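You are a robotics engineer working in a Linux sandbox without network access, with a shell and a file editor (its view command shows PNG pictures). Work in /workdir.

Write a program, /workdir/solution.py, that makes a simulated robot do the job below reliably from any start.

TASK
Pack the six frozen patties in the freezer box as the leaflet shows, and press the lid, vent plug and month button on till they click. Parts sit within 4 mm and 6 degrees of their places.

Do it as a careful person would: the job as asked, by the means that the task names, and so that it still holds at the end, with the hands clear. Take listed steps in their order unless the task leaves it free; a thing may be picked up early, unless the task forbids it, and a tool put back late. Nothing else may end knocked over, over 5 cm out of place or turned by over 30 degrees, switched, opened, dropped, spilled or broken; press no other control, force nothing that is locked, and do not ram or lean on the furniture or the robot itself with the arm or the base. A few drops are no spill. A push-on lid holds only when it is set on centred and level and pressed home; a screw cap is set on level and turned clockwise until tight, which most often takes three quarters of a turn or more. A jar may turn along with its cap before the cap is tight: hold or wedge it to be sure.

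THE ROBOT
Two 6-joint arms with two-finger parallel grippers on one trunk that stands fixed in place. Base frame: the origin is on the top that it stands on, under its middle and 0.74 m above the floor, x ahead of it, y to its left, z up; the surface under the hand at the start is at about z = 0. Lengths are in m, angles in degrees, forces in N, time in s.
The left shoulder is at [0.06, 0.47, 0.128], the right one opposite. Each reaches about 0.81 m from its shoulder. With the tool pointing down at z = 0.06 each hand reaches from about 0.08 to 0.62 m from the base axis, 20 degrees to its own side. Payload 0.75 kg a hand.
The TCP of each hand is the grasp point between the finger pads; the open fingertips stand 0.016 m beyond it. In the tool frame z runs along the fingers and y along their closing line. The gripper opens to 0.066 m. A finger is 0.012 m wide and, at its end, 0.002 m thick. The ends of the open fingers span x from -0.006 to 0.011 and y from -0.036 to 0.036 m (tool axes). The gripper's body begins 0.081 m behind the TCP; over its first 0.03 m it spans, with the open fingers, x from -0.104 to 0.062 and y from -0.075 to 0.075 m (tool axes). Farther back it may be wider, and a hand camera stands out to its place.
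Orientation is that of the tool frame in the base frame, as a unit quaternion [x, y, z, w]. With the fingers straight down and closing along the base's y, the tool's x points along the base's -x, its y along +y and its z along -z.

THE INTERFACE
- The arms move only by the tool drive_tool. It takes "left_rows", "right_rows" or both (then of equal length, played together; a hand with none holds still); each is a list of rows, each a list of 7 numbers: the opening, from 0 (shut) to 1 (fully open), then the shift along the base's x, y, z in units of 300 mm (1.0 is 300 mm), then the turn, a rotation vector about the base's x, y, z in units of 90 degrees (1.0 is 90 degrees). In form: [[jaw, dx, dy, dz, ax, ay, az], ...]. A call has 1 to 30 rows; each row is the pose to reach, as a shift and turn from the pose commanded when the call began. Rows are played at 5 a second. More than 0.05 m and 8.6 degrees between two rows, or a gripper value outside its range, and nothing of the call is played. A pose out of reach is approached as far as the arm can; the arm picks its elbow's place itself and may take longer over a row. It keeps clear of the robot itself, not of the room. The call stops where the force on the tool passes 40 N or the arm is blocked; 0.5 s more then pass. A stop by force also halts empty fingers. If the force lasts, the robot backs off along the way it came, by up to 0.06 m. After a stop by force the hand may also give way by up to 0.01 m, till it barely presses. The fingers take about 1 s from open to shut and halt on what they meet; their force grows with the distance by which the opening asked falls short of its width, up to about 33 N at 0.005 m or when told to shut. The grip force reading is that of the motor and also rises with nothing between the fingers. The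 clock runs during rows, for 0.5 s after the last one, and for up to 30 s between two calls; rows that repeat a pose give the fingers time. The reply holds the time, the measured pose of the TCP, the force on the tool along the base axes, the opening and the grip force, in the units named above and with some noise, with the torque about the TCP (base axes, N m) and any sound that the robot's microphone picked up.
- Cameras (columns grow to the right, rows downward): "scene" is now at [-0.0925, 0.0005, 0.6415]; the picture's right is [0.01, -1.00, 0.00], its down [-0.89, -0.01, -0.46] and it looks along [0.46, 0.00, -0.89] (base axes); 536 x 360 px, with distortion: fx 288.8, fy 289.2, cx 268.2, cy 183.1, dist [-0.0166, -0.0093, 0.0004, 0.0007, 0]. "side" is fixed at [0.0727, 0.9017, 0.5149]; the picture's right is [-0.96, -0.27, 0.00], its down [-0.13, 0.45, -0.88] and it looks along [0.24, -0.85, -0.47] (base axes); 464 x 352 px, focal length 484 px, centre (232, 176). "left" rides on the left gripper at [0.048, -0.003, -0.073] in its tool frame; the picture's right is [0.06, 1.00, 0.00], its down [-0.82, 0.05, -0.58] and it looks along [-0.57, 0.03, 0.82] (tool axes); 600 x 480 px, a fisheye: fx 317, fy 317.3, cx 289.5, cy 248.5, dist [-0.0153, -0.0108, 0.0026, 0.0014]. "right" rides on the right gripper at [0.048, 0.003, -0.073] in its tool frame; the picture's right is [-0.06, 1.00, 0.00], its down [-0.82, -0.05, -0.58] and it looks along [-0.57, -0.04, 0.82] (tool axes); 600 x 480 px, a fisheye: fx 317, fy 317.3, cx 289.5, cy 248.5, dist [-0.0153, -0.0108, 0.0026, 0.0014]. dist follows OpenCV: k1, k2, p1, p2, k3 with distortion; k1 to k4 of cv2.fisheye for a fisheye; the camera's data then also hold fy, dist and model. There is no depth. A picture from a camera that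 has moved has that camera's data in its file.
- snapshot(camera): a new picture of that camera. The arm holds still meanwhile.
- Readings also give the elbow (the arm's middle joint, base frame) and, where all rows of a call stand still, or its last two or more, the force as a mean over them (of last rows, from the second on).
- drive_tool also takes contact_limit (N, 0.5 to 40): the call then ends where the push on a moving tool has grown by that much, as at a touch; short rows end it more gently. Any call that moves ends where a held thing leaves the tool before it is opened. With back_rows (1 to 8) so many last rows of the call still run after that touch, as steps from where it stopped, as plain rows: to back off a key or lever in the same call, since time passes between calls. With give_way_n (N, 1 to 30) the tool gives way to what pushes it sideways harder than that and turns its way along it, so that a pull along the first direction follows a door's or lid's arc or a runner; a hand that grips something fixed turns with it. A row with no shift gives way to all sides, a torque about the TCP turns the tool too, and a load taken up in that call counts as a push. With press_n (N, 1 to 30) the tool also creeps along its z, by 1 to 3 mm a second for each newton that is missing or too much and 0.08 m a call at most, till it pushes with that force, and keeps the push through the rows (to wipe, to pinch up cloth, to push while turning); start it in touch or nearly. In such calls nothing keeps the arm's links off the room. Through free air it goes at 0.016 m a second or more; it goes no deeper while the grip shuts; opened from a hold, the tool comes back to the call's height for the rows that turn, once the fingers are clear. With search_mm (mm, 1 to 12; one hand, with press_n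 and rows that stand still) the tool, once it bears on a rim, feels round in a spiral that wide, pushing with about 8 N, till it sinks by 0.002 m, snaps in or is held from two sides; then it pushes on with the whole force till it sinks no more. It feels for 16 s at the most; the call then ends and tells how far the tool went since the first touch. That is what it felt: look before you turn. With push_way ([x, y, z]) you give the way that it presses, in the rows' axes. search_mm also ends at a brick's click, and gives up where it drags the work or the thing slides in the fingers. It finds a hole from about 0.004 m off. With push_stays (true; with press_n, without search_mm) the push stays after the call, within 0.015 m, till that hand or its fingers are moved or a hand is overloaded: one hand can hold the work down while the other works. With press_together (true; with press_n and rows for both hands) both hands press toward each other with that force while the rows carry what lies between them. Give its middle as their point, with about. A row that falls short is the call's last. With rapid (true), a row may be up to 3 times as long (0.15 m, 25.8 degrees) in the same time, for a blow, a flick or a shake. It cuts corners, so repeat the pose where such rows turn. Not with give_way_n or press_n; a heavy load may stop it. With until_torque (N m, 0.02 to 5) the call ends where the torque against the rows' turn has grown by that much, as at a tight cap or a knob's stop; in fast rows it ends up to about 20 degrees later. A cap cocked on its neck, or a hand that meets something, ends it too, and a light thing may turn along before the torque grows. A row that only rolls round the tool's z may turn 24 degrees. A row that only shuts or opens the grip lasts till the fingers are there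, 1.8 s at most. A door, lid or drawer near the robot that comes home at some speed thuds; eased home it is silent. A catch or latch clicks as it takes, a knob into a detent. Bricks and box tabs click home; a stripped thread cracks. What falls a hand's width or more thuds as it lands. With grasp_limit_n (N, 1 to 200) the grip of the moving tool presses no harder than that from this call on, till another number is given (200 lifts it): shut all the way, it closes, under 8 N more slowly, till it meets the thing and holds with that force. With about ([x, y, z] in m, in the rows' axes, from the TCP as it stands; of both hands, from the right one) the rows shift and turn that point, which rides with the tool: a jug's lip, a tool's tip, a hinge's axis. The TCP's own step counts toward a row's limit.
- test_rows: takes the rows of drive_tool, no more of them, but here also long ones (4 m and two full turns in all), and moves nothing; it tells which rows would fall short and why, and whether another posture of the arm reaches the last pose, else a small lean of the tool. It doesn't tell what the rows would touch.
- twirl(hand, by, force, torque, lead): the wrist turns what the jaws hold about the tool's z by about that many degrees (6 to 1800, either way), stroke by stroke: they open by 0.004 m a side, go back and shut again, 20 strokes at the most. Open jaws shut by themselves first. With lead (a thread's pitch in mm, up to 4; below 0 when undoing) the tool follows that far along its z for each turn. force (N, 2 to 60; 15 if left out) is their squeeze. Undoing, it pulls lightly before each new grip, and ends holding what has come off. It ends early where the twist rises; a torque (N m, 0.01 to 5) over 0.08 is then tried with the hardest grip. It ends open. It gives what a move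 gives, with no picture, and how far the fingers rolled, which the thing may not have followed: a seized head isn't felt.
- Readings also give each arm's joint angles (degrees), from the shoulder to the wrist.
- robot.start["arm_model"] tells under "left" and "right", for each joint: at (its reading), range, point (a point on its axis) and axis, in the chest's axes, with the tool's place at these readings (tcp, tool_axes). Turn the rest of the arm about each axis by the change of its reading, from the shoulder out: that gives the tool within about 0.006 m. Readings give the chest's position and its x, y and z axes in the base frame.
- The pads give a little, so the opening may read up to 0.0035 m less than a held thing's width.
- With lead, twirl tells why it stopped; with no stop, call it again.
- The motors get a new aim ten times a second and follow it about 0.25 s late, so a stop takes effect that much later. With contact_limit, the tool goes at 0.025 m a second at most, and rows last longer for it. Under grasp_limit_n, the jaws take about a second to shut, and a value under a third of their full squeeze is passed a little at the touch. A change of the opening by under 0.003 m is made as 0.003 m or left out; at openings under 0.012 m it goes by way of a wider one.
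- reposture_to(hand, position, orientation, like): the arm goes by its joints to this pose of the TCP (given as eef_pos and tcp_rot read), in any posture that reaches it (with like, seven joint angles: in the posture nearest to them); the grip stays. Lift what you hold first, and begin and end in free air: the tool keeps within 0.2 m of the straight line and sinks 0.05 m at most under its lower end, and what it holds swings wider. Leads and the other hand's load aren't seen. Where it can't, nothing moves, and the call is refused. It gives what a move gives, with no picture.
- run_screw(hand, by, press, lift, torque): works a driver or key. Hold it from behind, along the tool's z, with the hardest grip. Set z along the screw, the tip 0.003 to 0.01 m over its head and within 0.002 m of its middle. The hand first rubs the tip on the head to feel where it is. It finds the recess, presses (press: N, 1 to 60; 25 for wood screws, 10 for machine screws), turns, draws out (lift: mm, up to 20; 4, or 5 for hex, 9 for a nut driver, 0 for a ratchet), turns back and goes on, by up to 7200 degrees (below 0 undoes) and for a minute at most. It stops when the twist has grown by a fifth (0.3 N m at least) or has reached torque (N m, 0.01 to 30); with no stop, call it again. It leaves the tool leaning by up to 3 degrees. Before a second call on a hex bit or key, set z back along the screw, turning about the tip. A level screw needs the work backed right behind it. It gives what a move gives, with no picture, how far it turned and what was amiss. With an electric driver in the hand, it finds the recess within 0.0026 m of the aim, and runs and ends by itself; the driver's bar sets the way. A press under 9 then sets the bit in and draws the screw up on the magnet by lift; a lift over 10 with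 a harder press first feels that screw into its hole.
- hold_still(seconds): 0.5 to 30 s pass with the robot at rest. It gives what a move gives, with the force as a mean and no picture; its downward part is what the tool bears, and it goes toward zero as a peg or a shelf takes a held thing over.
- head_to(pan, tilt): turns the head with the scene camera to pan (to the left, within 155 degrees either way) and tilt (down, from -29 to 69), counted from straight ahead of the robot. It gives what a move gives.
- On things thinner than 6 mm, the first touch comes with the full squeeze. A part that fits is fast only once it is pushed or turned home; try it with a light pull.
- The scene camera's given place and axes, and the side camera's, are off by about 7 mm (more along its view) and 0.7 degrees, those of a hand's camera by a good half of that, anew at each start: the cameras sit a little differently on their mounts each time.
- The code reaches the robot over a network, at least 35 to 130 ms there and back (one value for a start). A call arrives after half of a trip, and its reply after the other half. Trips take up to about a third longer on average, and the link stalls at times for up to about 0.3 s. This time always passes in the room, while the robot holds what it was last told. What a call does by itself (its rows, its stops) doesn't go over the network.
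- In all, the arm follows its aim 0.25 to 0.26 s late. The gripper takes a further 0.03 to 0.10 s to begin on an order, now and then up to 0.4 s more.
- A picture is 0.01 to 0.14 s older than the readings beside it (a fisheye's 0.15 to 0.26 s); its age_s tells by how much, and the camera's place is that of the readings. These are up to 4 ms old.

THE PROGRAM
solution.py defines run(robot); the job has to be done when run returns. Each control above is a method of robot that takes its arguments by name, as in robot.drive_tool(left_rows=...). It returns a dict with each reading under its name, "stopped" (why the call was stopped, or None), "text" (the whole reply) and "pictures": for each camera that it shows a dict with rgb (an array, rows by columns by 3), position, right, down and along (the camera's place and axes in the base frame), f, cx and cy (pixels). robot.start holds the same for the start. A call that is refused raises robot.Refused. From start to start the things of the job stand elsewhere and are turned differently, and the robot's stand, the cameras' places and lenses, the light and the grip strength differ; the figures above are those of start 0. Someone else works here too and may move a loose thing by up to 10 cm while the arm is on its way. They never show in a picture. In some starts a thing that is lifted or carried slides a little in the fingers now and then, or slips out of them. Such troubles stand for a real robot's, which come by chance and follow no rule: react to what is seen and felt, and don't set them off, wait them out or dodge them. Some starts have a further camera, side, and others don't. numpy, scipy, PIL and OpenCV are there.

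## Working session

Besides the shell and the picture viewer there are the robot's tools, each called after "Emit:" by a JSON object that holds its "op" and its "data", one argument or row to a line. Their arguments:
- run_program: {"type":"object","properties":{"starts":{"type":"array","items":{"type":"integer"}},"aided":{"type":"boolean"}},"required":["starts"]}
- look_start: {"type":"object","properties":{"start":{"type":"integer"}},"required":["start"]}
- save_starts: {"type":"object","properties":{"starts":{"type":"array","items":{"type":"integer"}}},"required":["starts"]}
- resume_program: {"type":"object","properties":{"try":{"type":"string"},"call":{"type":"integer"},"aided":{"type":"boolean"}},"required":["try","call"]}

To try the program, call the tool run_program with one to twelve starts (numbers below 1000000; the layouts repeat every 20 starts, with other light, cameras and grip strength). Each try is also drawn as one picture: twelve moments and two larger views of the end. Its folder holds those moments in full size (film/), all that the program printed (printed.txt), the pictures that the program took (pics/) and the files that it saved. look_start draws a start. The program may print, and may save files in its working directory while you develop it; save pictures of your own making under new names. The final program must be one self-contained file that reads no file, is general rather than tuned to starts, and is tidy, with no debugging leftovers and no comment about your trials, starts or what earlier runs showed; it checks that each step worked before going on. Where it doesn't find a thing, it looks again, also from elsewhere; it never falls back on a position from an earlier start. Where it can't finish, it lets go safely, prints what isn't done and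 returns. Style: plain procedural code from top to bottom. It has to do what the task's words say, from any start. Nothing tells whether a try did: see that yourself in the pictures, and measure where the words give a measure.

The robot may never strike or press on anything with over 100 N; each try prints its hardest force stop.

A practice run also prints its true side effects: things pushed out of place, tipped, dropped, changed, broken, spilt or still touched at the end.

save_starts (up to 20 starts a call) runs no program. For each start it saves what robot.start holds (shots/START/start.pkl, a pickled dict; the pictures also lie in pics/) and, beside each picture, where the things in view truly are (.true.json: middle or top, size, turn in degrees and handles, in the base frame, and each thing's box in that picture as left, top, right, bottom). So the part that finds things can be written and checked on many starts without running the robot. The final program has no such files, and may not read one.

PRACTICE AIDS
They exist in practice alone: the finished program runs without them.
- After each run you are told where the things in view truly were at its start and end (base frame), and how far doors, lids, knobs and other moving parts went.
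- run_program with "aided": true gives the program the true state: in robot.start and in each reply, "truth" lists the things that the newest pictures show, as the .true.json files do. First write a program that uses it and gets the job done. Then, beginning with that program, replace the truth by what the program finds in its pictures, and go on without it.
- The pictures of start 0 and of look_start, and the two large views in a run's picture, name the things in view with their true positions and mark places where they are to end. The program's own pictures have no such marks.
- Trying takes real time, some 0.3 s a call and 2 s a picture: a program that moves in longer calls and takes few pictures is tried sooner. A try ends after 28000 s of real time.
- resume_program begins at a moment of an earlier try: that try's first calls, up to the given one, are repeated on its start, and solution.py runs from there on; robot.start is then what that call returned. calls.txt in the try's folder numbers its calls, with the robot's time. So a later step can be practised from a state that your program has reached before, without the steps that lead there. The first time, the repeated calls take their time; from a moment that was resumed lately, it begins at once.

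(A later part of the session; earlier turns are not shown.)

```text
  [82] lid 1.00 n175 at [208.2  13.9  77.1] 0.3 moved [11.1 -1.1  0.1  1.9] true [0.199, 0.01] z0.065 y-1.0 t0
  [83] plug 0.79 n137 at [143.9 365.6   0.7] 0.0 moved [ 6.4 10.6 -1.3  0. ] true [0.139, 0.363] z0.0 y-157.0 t0
  [84] plug 0.75 n137 at [144.3 365.6   0.1] -0.0 moved [ 0.4  0.  -0.7 -0. ] true [0.139, 0.363] z0.0 y-157.0 t0
   > lower z 0.0206 miss [  0.4   1.2 -29.1   0.2   0.4   0.1] F [ 1.  -1.3  5. ] 0.0291
TROUBLE something is in the fingers' way at the plug
===== survey [962.3, 554] 
  [85] scene
  [86] lid 1.00 n180 at [208.8  13.5  76.9] 0.2 moved [13.8  3.5  0.1  0.2] true [0.199, 0.01] z0.065 y-1.0 t0
   > survey leaflet [0.564 0.116] plug[150 362] button[ 150 -250] 
===== pack [975.6, 560] ('plug', [0.15, 0.362])
  [87] plug 0.77 n136 at [144.  364.2   1. ] 0.0 moved [-6.   1.7 -1.   0. ] true [0.139, 0.363] z0.0 y-157.0 t0
  [88] plug 0.80 n137 at [144.8 364.8   0.5] 0.0 moved [ 0.8  0.6 -0.4  0. ] true [0.139, 0.363] z0.0 y-157.0 t0
   > lower z 0.0210 miss [ -0.7   1.6 -26.1   0.5   0.4   0.3] F [ 1.2 -0.7  3.9] 0.0261
TROUBLE something is in the fingers' way at the plug
===== survey [1002.4, 577] 
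  [89] scene
  [90] lid 1.00 n182 at [208.9  12.8  77.1] -0.0 moved [13.9  2.8  0.3 -0. ] true [0.199, 0.01] z0.065 y-1.0 t0
   > survey leaflet [0.564 0.115] plug[153 362] button[ 150 -250] 
===== pack [1015.6, 583] ('plug', [0.153, 0.362])
  [91] plug 0.87 n137 at [144.6 363.7   1.5] -0.0 moved [-7.9  1.2 -0.5 -0. ] true [0.139, 0.363] z0.0 y-157.0 t0
  [92] plug 0.76 n136 at [145.6 364.3   0.6] 0.0 moved [ 1.   0.6 -0.9  0. ] true [0.139, 0.363] z0.0 y-157.0 t0
   > lower z 0.0211 miss [ -1.    2.  -25.3   0.4   0.2  -0.1] F [ 2.2 -1.6  3. ] 0.0253
TROUBLE something is in the fingers' way at the plug
===== survey [1042.5, 600] 
  [93] scene
  [94] lid 1.00 n175 at [209.6  12.4  77.2] -0.2 moved [14.6  2.4  0.4 -0.2] true [0.199, 0.01] z0.065 y-1.0 t0
   > survey leaflet [0.565 0.115] plug[153 362] button[ 150 -250] 
===== pack [1055.7, 606] ('plug', [0.153, 0.362])
  [95] plug 0.78 n136 at [145.3 363.6   1.5] -0.0 moved [-7.2  1.1 -0.5 -0. ] true [0.139, 0.363] z0.0 y-157.0 t0
  [96] plug 0.77 n137 at [145.9 364.3   1.4] 0.0 moved [ 0.6  0.6 -0.2  0. ] true [0.139, 0.363] z0.0 y-157.0 t0
   > lower z 0.0219 miss [ -0.3   0.1 -26.9   0.3   0.1   0.4] F [-0.5 -0.5  4.1] 0.0269
TROUBLE something is in the fingers' way at the plug
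GAVE UP
END [1086.4, 624]

start 117: the program ran to its end; ended at 1163 s after 654 calls; force stops 0; side effects: none; picture: runs/013_start117/film.png
truly, at the start (base frame, m): freezer box middle [0.251, 0.133, 0.037], turned -169.0 degrees; patty rack middle [0.345, 0.458, 0.015], turned -90.0 degrees; frozen patty middle [0.282, 0.319, 0.012], turned -90.0 degrees; frozen patty middle [0.382, 0.319, 0.012], turned 40.0 degrees; patty rack middle [0.482, 0.458, 0.015], turned -90.0 degrees; frozen patty middle [0.482, 0.319, 0.012], turned -20.0 degrees; frozen patty middle [0.282, -0.119, 0.012], turned 110.0 degrees; patty rack middle [0.341, -0.258, 0.015], turned -90.0 degrees; frozen patty middle [0.382, -0.119, 0.012], turned 50.0 degrees; frozen patty middle [0.482, -0.119, 0.012], turned -180.0 degrees; freezer box lid middle [0.48, -0.251, 0.019], turned -90.0 degrees; vent plug middle [0.204, 0.545, 0.007], turned -170.0 degrees; month button middle [0.135, -0.23, 0.007], turned -88.0 degrees; red tray middle [0.382, -0.215, 0.006], turned -90.0 degrees; freezer box leaflet middle [0.643, 0.1, 0.133], turned -90.0 degrees; black tray middle [0.382, 0.415, 0.006], turned -90.0 degrees
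truly, at the end (base frame, m): freezer box middle [0.201, 0.014, 0.037], turned -179.0 degrees; patty rack middle [0.201, 0.014, 0.015], turned -179.0 degrees; frozen patty middle [0.159, 0.015, 0.016], turned -25.0 degrees; frozen patty middle [0.244, 0.015, 0.016], turned 103.0 degrees; patty rack middle [0.201, 0.013, 0.037], turned -179.0 degrees; frozen patty middle [0.156, 0.013, 0.038], turned 71.0 degrees; frozen patty middle [0.246, 0.016, 0.038], turned 12.0 degrees; patty rack middle [0.203, 0.014, 0.059], turned 1.0 degrees; frozen patty middle [0.245, 0.016, 0.06], turned -28.0 degrees; frozen patty middle [0.159, 0.015, 0.06], turned 71.0 degrees; freezer box lid middle [0.201, 0.014, 0.08], turned 1.0 degrees; vent plug middle [0.147, 0.013, 0.085], turned 101.0 degrees; month button middle [0.255, 0.015, 0.085], turned -79.0 degrees; black tray middle [0.383, 0.415, 0.006], turned -90.0 degrees; napkin middle [0.374, 0.676, 0.025], its own corners [[0.412, 0.721, 0.001], [0.251, 0.693, 0.008], [0.405, 0.606, 0.036], [0.496, 0.631, 0.002]], 21% lying open; red tray middle [0.382, -0.215, 0.006], turned -90.0 degrees
  79.1] -88.7 moved [ 0.1 -0.8  1.5  0. ] true [0.147, 0.013] z0.08 y101.0 t1
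off plug [ 0.1 -0.6  1.8]
   > lower z 0.1108 miss [ 0.5 -0.5 -1.1 -0.   0.1  0.1] F [ 0.  -1.   2.9] 0.0011
SOUND [1033.5, 578] heard: snap
   > press 8 7 7 13 13 11 6 True
  [93] lid 1.00 n170 at [208.9  13.1  76.8] 1.0 moved [ 0.2  0.1 -0.5 -0.1] true [0.201, 0.014] z0.065 y1.0 t0
  [93] plug 0.62 n136 at [154.5  12.3  77.9] -88.7 moved [ 0.1  0.9  0.6 -0. ] true [0.147, 0.013] z0.077 y101.0 t0
off plug [-0.   0.2  1.1]
===== pack [1040.2, 583] ('button', [0.138, -0.235])
  [94] lid 1.00 n161 at [215.9  11.6  77.5] 1.1 moved [ 7.  -1.5  0.7  0. ] true [0.201, 0.014] z0.065 y1.0 t0
  [95] button 0.75 n135 at [ 142.9 -230.1    1.6] 0.0 moved [ 5.4  4.9 -0.4  0. ] true [0.135, -0.23] z0.0 y-88.0 t0
  [96] button 0.84 n134 at [ 142.9 -230.4    1.8] 0.0 moved [ 0.  -0.3  0.2 -0. ] true [0.135, -0.23] z0.0 y-88.0 t0
   > lower z 0.0223 miss [ 0.8  0.5 -0.4 -0.  -0.1  0. ] F [0.1 1.  4.2] 0.0004
   > grasp right yaw 80 wrist 9 room 0.108 opening 0.0352 
  [97] held button 0.84 n117 at [ 0.8 -0.1 19.6] change [-2.  -0.1  0.5 -0.  -0.8 -0. ]
  [98] held button 0.75 n115 at [ 1.2 -0.  20. ] change [ 0.4  0.1  0.4  0.  -0.2  0. ]
  [98] lid 0.99 n119 at [215.4   9.5  77.2] 1.2 moved [-0.4 -2.1 -0.2  0.2] true [0.201, 0.014] z0.065 y1.0 t0
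  [99] held button 0.77 n114 at [ 1.1 -0.  20. ] change [-0.1 -0.   0.   0.  -0.3  0. ]
  [99] lid 0.99 n116 at [215.4   9.7  77.3] 1.1 moved [-0.1  0.2  0.  -0.1] true [0.201, 0.014] z0.065 y1.0 t0
  [100] held button 0.76 n113 at [ 1.1 -0.1 20.1] change [-0. -0.  0.  0. -0. -0.]
   > lower z 0.1011 miss [-0.  -0.2  0.3 -0.2  0.1  0. ] F [ 5.4 11.7  9.6] -0.0003
   > lower z 0.0983 miss [-0.2 -0.2 -2.4 -0.3  0.1  0. ] F [-1.3 -4.3  3.7] 0.0024
   > release opening 0.0469 
  [101] lid 0.99 n147 at [215.6   9.5  77. ] 1.0 moved [ 0.2 -0.2 -0.2 -0.1] true [0.201, 0.014] z0.065 y1.0 t0
  [101] button 0.73 n134 at [269.9  10.   78.9] 11.1 moved [-0.2 -1.1  1.6  0. ] true [0.256, 0.015] z0.079 y-79.0 t0
off button [-0.1 -0.5  1.8]
   > lower z 0.1105 miss [-0.2  0.8 -1.1  0.2 -0.1  0.1] F [-1.9 -5.4  0.9] 0.0011
SOUND [1148.1, 647] heard: snap
   > press 5 9 5 14 7 16 9 14 14 17 -0 True
  [102] lid 0.99 n145 at [215.4   9.7  76.5] 1.0 moved [-0.2  0.1 -0.6 -0. ] true [0.201, 0.014] z0.065 y1.0 t0
  [102] button 0.74 n134 at [269.7  10.2  78. ] 11.1 moved [-0.2  0.2  0.9  0. ] true [0.255, 0.015] z0.077 y-79.0 t0
off button [-0.1 -0.4  1.5]
END [1163.0, 654]

start 118: the program ran to its end; ended at 1126 s after 645 calls; force stops 0; side effects: none; picture: runs/013_start118/film.png
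truly, at the start (base frame, m): freezer box middle [0.311, 0.102, 0.037], turned -12.0 degrees; patty rack middle [0.295, 0.408, 0.015], turned -90.0 degrees; frozen patty middle [0.232, 0.269, 0.012], turned -90.0 degrees; frozen patty middle [0.332, 0.269, 0.012], turned 40.0 degrees; patty rack middle [0.432, 0.408, 0.015], turned -90.0 degrees; frozen patty middle [0.432, 0.269, 0.012], turned -20.0 degrees; frozen patty middle [0.232, -0.169, 0.012], turned 110.0 degrees; patty rack middle [0.291, -0.308, 0.015], turned -90.0 degrees; frozen patty middle [0.332, -0.169, 0.012], turned 50.0 degrees; frozen patty middle [0.432, -0.169, 0.012], turned -180.0 degrees; freezer box lid middle [0.43, -0.301, 0.019], turned -90.0 degrees; vent plug middle [0.015, 0.327, 0.007], turned 18.0 degrees; month button middle [0.202, -0.259, 0.011], turned 66.0 degrees; red tray middle [0.332, -0.265, 0.006], turned -90.0 degrees; freezer box leaflet middle [0.593, 0.05, 0.133], turned -90.0 degrees; black tray middle [0.332, 0.365, 0.006], turned -90.0 degrees
truly, at the end (base frame, m): freezer box middle [0.23, -0.01, 0.037], turned 1.0 degrees; patty rack middle [0.231, -0.01, 0.015], turned -179.0 degrees; frozen patty middle [0.187, -0.01, 0.016], turned -28.0 degrees; frozen patty middle [0.274, -0.008, 0.016], turned 103.0 degrees; patty rack middle [0.23, -0.01, 0.037], turned -179.0 degrees; frozen patty middle [0.188, -0.012, 0.038], turned 69.0 degrees; frozen patty middle [0.273, -0.007, 0.038], turned 27.0 degrees; patty rack middle [0.23, -0.009, 0.059], turned 1.0 degrees; frozen patty middle [0.273, -0.007, 0.06], turned -26.0 degrees; frozen patty middle [0.186, -0.01, 0.06], turned 68.0 degrees; freezer box lid middle [0.23, -0.01, 0.08], turned 1.0 degrees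; vent plug middle [0.176, -0.011, 0.085], turned 25.0 degrees; month button middle [0.284, -0.009, 0.085], turned 118.0 degrees; black tray middle [0.332, 0.365, 0.006], turned -90.0 degrees; napkin middle [0.324, 0.626, 0.025], its own corners [[0.361, 0.672, 0.001], [0.2, 0.643, 0.008], [0.355, 0.556, 0.036], [0.446, 0.581, 0.002]], 21% lying open; red tray middle [0.332, -0.265, 0.006], turned -90.0 degrees
] 8.8 moved [ 0.1 -0.6  1.   0. ] true [0.176, -0.011] z0.077 y25.0 t16
off plug [-0.2 -3.1  1.3]
   > lower z 0.1107 miss [ 0.   0.5 -2.8  0.2  0.1 -0.1] F [ 0.  -2.6  7.2] 0.0028
SOUND [1006.8, 575] heard: snap
   > press 12 7 11 10 13 15 18 17 20 7 True
  [90] lid 1.00 n167 at [221.2 -12.4  76.9] -0.7 moved [-0.1 -1.5 -0.3  0.3] true [0.23, -0.01] z0.065 y1.0 t0
  [90] plug 0.66 n137 at [167.3 -12.   77.8] 8.8 moved [ 0.6  1.   0.6 -0. ] true [0.176, -0.011] z0.077 y25.0 t3
off plug [ 0.5 -0.3  0.9]
===== pack [1013.5, 580] ('button', [0.183, -0.273])
  [91] lid 0.97 n168 at [237.2 -12.6  77.4] -1.5 moved [16.1 -0.2  0.4 -0.8] true [0.23, -0.01] z0.065 y1.0 t0
  [92] button 0.68 n136 at [ 205.3 -260.3    2.9] -0.0 moved [22.8 12.2  0.9 -0. ] true [0.202, -0.259] z0.004 y66.0 t0
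  [93] button 0.85 n135 at [ 204.6 -260.8    4.6] 0.0 moved [-0.7 -0.4  1.8  0. ] true [0.202, -0.259] z0.004 y66.0 t0
   > lower z 0.0251 miss [ 0.3  0.8  0.6 -0.1  0.   0. ] F [0.4 2.1 5.1] -0.0006
   > grasp right yaw 40 wrist -16 room 0.129 opening 0.0352 
  [94] held button 0.93 n116 at [ 1.5  0.  19.5] change [-1.3  0.   0.4 -0.  -0.5  0. ]
  [95] held button 0.79 n116 at [ 1.8  0.1 19.2] change [ 0.3  0.  -0.3 -0.   0.6  0. ]
  [95] lid 1.00 n119 at [236.6 -12.4  77. ] -1.3 moved [-0.6  0.3 -0.4  0.2] true [0.23, -0.01] z0.065 y1.0 t0
  [96] held button 0.76 n116 at [ 2.1  0.  18.8] change [ 0.3 -0.  -0.4  0.   0.4 -0. ]
  [96] lid 1.00 n115 at [236.6 -12.2  77. ] -1.3 moved [-0.   0.2  0.1 -0. ] true [0.23, -0.01] z0.065 y1.0 t0
  [97] held button 0.75 n116 at [ 2.1  0.  18.8] change [-0. -0.  0. -0.  0. -0.]
   > lower z 0.0998 miss [ 0.2  0.9 -0.5  0.2 -0.1  0.2] F [-0.1 -2.   3.6] 0.0005
   > lower z 0.0968 miss [-0.4 -0.  -1.  -0.5  0.1  0.2] F [ 5.3  8.8 11.6] 0.001
   > release opening 0.0472 
  [98] lid 1.00 n149 at [236.5 -12.4  77. ] -1.4 moved [-0.1 -0.2 -0.1 -0. ] true [0.23, -0.01] z0.065 y1.0 t0
  [98] button 0.72 n135 at [290.8 -14.4  78.7] 48.5 moved [-0.6 -1.1  1.7  0. ] true [0.284, -0.01] z0.079 y118.0 t0
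off button [-0.1 -0.7  1.8]
   > lower z 0.1105 miss [-0.2 -0.1 -1.2 -0.  -0.1  0.3] F [2.3 4.5 5.2] 0.0012
SOUND [1111.0, 638] heard: snap
   > press 5 4 4 9 6 12 11 13 16 15 21 0 True
  [99] lid 1.00 n148 at [236.8 -12.1  76.3] -1.3 moved [ 0.3  0.3 -0.7  0.1] true [0.23, -0.01] z0.065 y1.0 t0
  [99] button 0.71 n135 at [291.1 -13.8  77.9] 48.5 moved [0.2 0.6 0.9 0. ] true [0.284, -0.009] z0.077 y118.0 t0
off button [-0.2 -0.5  1.6]
END [1125.6, 645]
```

```bash
cd /workdir && wc -l src/*.py dev/*.py && cat src/d_arm.py
```

```text
   177 src/a_geom.py
   241 src/b_edges.py
    90 src/c_find.py
   246 src/d_arm.py
   136 src/e_look.py
   401 src/f_job.py
     9 dev/an1.py
    32 dev/an2.py
     9 dev/an3.py
    13 dev/an4.py
    15 dev/an5.py
     8 dev/an6.py
     9 dev/bx.py
    25 dev/cal1.py
    12 dev/cap_range.py
    28 dev/capgeo.py
    27 dev/col.py
    10 dev/col2.py
    26 dev/col3.py
    10 dev/crop.py
    19 dev/det.py
     7 dev/det2.py
    30 dev/dims.py
     6 dev/dl.py
    27 dev/f2.py
    82 dev/fingcal.py
    93 dev/hooks.py
   138 dev/job0.py
    15 dev/kin.py
    10 dev/leaf.py
    17 dev/probe_fine.py
    28 dev/probe_lib.py
    25 dev/rd.py
    20 dev/refit.py
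    20 dev/show.py
     5 dev/st.py
    21 dev/t1.py
     7 dev/t2.py
     2 dev/t3.py
    48 dev/u.py
   141 dev/vis0.py
  2285 total
# ---------------------------------------------------------------- the arms
# An arm's state is what its readings get wrong (six joint offsets, a twist of the tool and a height),
# followed by x, y, z and yaw of the thing that its camera looked at last.

JOINTS = [0, 1, 3, 4, 5, 6]
PLAY = np.radians([0.16, 0.82, 0.37, 0.11, 0.14, 0.15])  # how far friction lets each joint trail its command
STICKING = np.radians(0.2)  # and how much farther before a joint at rest breaks loose
STATE_SPREAD = np.r_[np.radians([1.2, 0.9, 0.9, 2.8, 1.8, 1.2]), [0.002] * 3, np.radians([0.7, 0.7, 1.5]), 0.002, np.ones(4)]
FULL_OPENING = 0.066
PAD_X = 0.0028  # the middle of the fingertips along the tool's x
TRAVEL_HEIGHT = 0.14
WRIST_RANGE = 165.0
GRIP_FORCE, PRESS_FORCE = 15.0, 34.0
GRIP_WIDTH = {"box": 0.0026, "rack": 0.0073, "lid": 0.0155, "patty": 0.0525, "plug": 0.0228, "button": 0.0347}
ROW_UNITS = np.array([0.3] * 3 + [np.pi / 2] * 3)
BODY = np.array([[x, y, -0.081] for x in np.linspace(-0.104, 0.062, 7) for y in np.linspace(-0.075, 0.075, 7)])


class Trouble(Exception):
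    """A step did not work."""


def new_arm(start, name):
    model = start["arm_model"][name]
    chest = from_axes(start["chest axes"], start["chest position"])
    axes = np.array(model["axis"])[JOINTS] @ chest[:3, :3].T
    arm = {"name": name, "axes": axes / norm(axes, axis=1)[:, None], "points": mapped(chest, model["point"])[JOINTS],
           "zero": np.radians(model["at"])[JOINTS], "range": np.radians(model["range"])[JOINTS],
           "zero pose": chest @ from_axes(model["tool_axes"], model["tcp"]),
           "state": np.zeros(17), "cov": np.diag(STATE_SPREAD ** 2), "linked": None,
           "play": np.zeros(6), "jaw": FULL_OPENING, "held": None}
    take_readings(arm, start)
    arm["mount"] = arm["stated mount"] = inv(chain(arm, arm["joints"])[0]) @ camera_pose(start["pictures"][name])
    return arm


def chain(arm, joints):
    """The tool's pose as it is read at these joint angles, and how it moves with each of them."""
    pose, axes, points = np.eye(4), [], []
    for axis, point, angle in zip(arm["axes"], arm["points"], joints - arm["zero"]):
        axes.append(pose[:3, :3] @ axis)
        points.append(mapped(pose, point))
        turn = twist(np.r_[0, 0, 0, axis * angle])
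        turn[:3, 3] = point - turn[:3, :3] @ point
        pose = pose @ turn
    pose = pose @ arm["zero pose"]
    return pose, np.c_[np.cross(axes, pose[:3, 3] - np.array(points)), axes].T


def solve_chain(arm, pose, joints):
    for _ in range(20):
        reached, rate = chain(arm, joints)
        miss = gap(pose, reached)
        if norm(miss) < 2e-5:
            return joints
        joints = joints + np.clip(np.linalg.solve(rate.T @ rate + 1e-6 * np.eye(6), rate.T @ miss), -0.3, 0.3)
    raise Trouble("a place is out of the %s arm's reach" % arm["name"])


def tool_pose(arm, state=None):
    """Where the tool truly is, as far as the arm's errors are known."""
    state = arm["state"] if state is None else state
    return frame(z=state[12]) @ chain(arm, arm["joints"] + state[:6])[0] @ twist(state[6:12])


def joints_for(arm, pose, joints):
    state = arm["state"]
    return solve_chain(arm, frame(z=-state[12]) @ pose @ inv(twist(state[6:12])), joints + state[:6]) - state[:6]


def take_readings(arm, reply):
    """Joint angles that agree best with both the angles and the pose that were read, each of them rounded."""
    name = arm["name"]
    pose = twist(np.r_[reply[name + "_eef_pos"], Rotation.from_quat(reply[name + "_tcp_rot"]).as_rotvec()])
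    joints = np.radians(reply[name + "_joint angles"])[JOINTS]
    reached, rate = chain(arm, joints)
    weight = np.array([100.0] * 3 + [0.7] * 3)
    arm["joints"] = joints + np.linalg.solve((rate.T * weight) @ rate + np.eye(6), (rate.T * weight) @ gap(pose, reached))
    arm["opening"] = reply[name + "_opening"]
    arm["force"] = np.array(reply.get(name + "_mean force", reply[name + "_ft_force"]))


def unrolled(arm, pose):
    """A pose as bearing and distance from the shoulder, height, turn of the wrist and lean of the tool."""
    dx, dy = pose[:2, 3] - arm["points"][0, :2]
    bearing, yaw = np.degrees(np.arctan2(dy, dx)), yaw_of(pose)
    lean = untwist(inv(frame(yaw=yaw) @ FINGERS_DOWN) @ pose)[3:]
    return np.r_[bearing, np.hypot(dx, dy), pose[2, 3], wrapped(yaw - bearing), lean]


def rolled(arm, parts):
    upright = frame(*arm["points"][0, :2], 0, parts[0]) @ frame(parts[1], 0, parts[2], parts[3]) @ FINGERS_DOWN
    return upright @ twist(np.r_[0, 0, 0, parts[4:]])


def led(play, step):
    """How far the command must lead each joint after this step of the joints."""
    bound = np.maximum(PLAY, np.minimum(abs(play), PLAY + STICKING) - abs(step))
    return np.clip(play + 8 * step, -bound, bound)


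def let_go(arm):
    """Notes that the held thing has left the fingers, and where."""
    arm["held"]["pose"] = levelled(tool_pose(arm) @ arm["grip"])
    arm["held"] = arm["linked"] = None


def send(rig, arm, commands, still=1, **options):
    """Plays a list of joint commands as rows, and keeps track of how far the command leads the joints."""
    commands = [arm["joints"] + arm["play"]] + commands
    commands += commands[-1:] * still
    poses = [chain(arm, command)[0] for command in commands]
    rows = [[arm["jaw"] / FULL_OPENING] + (gap(pose, poses[0]) / ROW_UNITS).tolist() for pose in poses[1:]]
    reply = rig["robot"].drive_tool(**{arm["name"] + "_rows": rows}, **options)
    take_readings(arm, reply)
    arm["play"] = commands[-1] - arm["joints"]
    rig["clicks"] += any("snap" in line or "click" in line for line in reply["text"].split("\n") if "heard" in line)
    if reply["stopped"]:
        arm["play"] = np.zeros(6)
    thing = arm["held"]
    if thing and (arm["opening"] < GRIP_WIDTH[thing["kind"]] / 2 or "left the tool" in (reply["stopped"] or "")):
        let_go(arm)
        raise Trouble("the %s slipped out of the fingers" % thing["kind"])
    if reply["stopped"]:
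        raise Trouble("the %s arm was %s" % (arm["name"], reply["stopped"]))


def drive(rig, arm, path):
    """Plays a list of tool poses, leading each joint by what its friction holds back."""
    began = joints = arm["joints"]
    play, commands = arm["play"], []
    for pose in path:
        goal = joints_for(arm, pose, joints)
        joints, play = goal, led(play, goal - joints)
        commands.append(joints + play)
    send(rig, arm, commands)
    sliding = (abs(arm["joints"] - began) > 0.002) & (abs(play) >= PLAY)
    arm["play"] = np.where(sliding, play, np.clip(arm["play"], -PLAY - STICKING, PLAY + STICKING))


def between(arm, start, goal, share):
    """A pose on the way from start to goal: nearly a straight line, but never close past the shoulder."""
    a, b = unrolled(arm, start), unrolled(arm, goal)
    parts, swing = a + (b - a) * share, np.radians(b[0] - a[0])
    parts[1] = max(parts[1] * np.cos(swing / 2) / np.cos(swing * (share - 0.5)), min(a[1], b[1], 0.28))
    return rolled(arm, parts)


def move(rig, arm, goal, step=0.035):
    """Eases the tool to the goal, by at most about step in a row."""
    here = tool_pose(arm)
    start, end = unrolled(arm, here), unrolled(arm, goal)
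    way = end - start
    length = norm([np.radians(way[0]) * max(start[1], end[1]), way[1], way[2]])
    turn = max(norm([way[0] + way[3], *np.degrees(way[4:])]), abs(way[3]) / 2)
    count = int(1.5 * max(length / step, turn / 7.0)) + 4
    if count > 27:
        move(rig, arm, between(arm, here, goal, 0.5), step)
        return move(rig, arm, goal, step)
    drive(rig, arm, [between(arm, here, goal, s * s * (3 - 2 * s)) for s in np.arange(1, count + 1) / count])


def settle(rig, arm, goal, within=0.0006):
    """Moves to the goal and corrects until the tool is there sideways."""
    for _ in range(7):
        move(rig, arm, goal, 0.015)
        miss = gap(goal, tool_pose(arm))
        if max(norm(miss[:2]), abs(miss[2]) / 4, norm(miss[3:]) * 0.08) < within:
            break


def lower(rig, arm, goal, step):
    """Straight down to the goal in short steps; gives the height that is left where something is in the way."""
    left, stalls = tool_pose(arm)[2, 3] - goal[2, 3], 0
    while left > 0.0015 and stalls < 2:
        force, aim = arm["force"][2], left - left / np.ceil(left / step)
        move(rig, arm, shifted(goal, aim * UP), 0.01)
        before, left = left, tool_pose(arm)[2, 3] - goal[2, 3]
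        stalls += (left > (before + aim) / 2) + 2 * (left > aim + 0.002 and arm["force"][2] > max(force, 0) + 8)
    return left


def rise(rig, arm, height, step=0.035):
    """Straight up; the first stretch is made in short moves, each of which keeps the tool on its line."""
    start = tool_pose(arm)
    for z in start[2, 3] + np.array([0.008, 0.025]):
        if z < height - 0.01:
            move(rig, arm, at_height(start, z), 0.01)
    if start[2, 3] < height - 0.005:
        move(rig, arm, at_height(start, height), step)


def press(rig, arm, lowest):
    """Pushes down harder and harder until a click is heard. Only shoulder and elbow are loaded, so the tip stays put."""
    clicks, spot = rig["clicks"], tool_pose(arm)
    for _ in range(16):
        if rig["clicks"] > clicks or arm["force"][2] > PRESS_FORCE or tool_pose(arm)[2, 3] < lowest:
            break
        rate = chain(arm, arm["joints"])[1]
        load = rate[2] * [0, 1, 1, 0, 0, 0]
        drift = gap(at_height(spot, tool_pose(arm)[2, 3]), tool_pose(arm))
        more = 0.5 * np.linalg.solve(rate, drift) - 0.002 * load / (load @ load)
        send(rig, arm, [arm["joints"] + arm["play"] + share * more for share in (0.5, 1.0)], still=2)
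    move(rig, arm, at_height(spot, tool_pose(arm)[2, 3]), 0.01)
    return rig["clicks"] > clicks


def set_jaw(rig, arm, opening):
    arm["jaw"] = opening
    send(rig, arm, [], still=3, grasp_limit_n=GRIP_FORCE)


def spare_reach(arm, pose):
    """How much farther out the arm could hold the tool at this height."""
    return 0.585 - 0.3 * max(pose[2, 3] - 0.08, 0) - unrolled(arm, pose)[1]


def room(rig, arm, pose):
    """The least distance from the gripper's body to the head's post, the arm's own foot and the leaning leaflet."""
    points = mapped(pose, BODY)
    post = norm(points[:, :2], axis=1) - 0.035
    foot = norm(points[:, :2] - arm["points"][0, :2], axis=1) - 0.055
    leaflet = np.maximum(rig["leaflet"][0] + 0.3 * points[:, 2] - points[:, 0],
                         abs(points[:, 1] - rig["leaflet"][1]) - LEAFLET_HALF_WIDTH)
    return min(post.min(), foot.min(), leaflet.min())


def travel(rig, arm, goal, height=TRAVEL_HEIGHT):
    """Up to the height, over to the goal and down to it. Where room is short, the wrist turns out in the open."""
    rise(rig, arm, height)
    here, over = tool_pose(arm), at_height(goal, max(height, goal[2, 3]))
    rooms = [room(rig, arm, between(arm, here, over, share)) for share in np.linspace(0, 1, 25)]
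    if min(rooms) < min(rooms[0], rooms[-1], 0.025) - 0.003:
        for end in (here, over):
            open_place = np.array([-35 * np.sign(arm["points"][0, 1]), 0.3, over[2, 3], unrolled(arm, end)[3], 0, 0, 0])
            move(rig, arm, rolled(arm, open_place))
    move(rig, arm, over)
    if goal[2, 3] < height:
        move(rig, arm, goal)


def park(rig, arm, outward=0.0):
    """Takes the hand aside, out of the head's view and the other hand's way."""
    goal = rolled(arm, np.array([outward * np.sign(arm["points"][0, 1]), 0.23, 0.21, 0, 0, 0, 0]))
    if norm(gap(goal, tool_pose(arm))[:3]) > 0.03:
        travel(rig, arm, goal)
```

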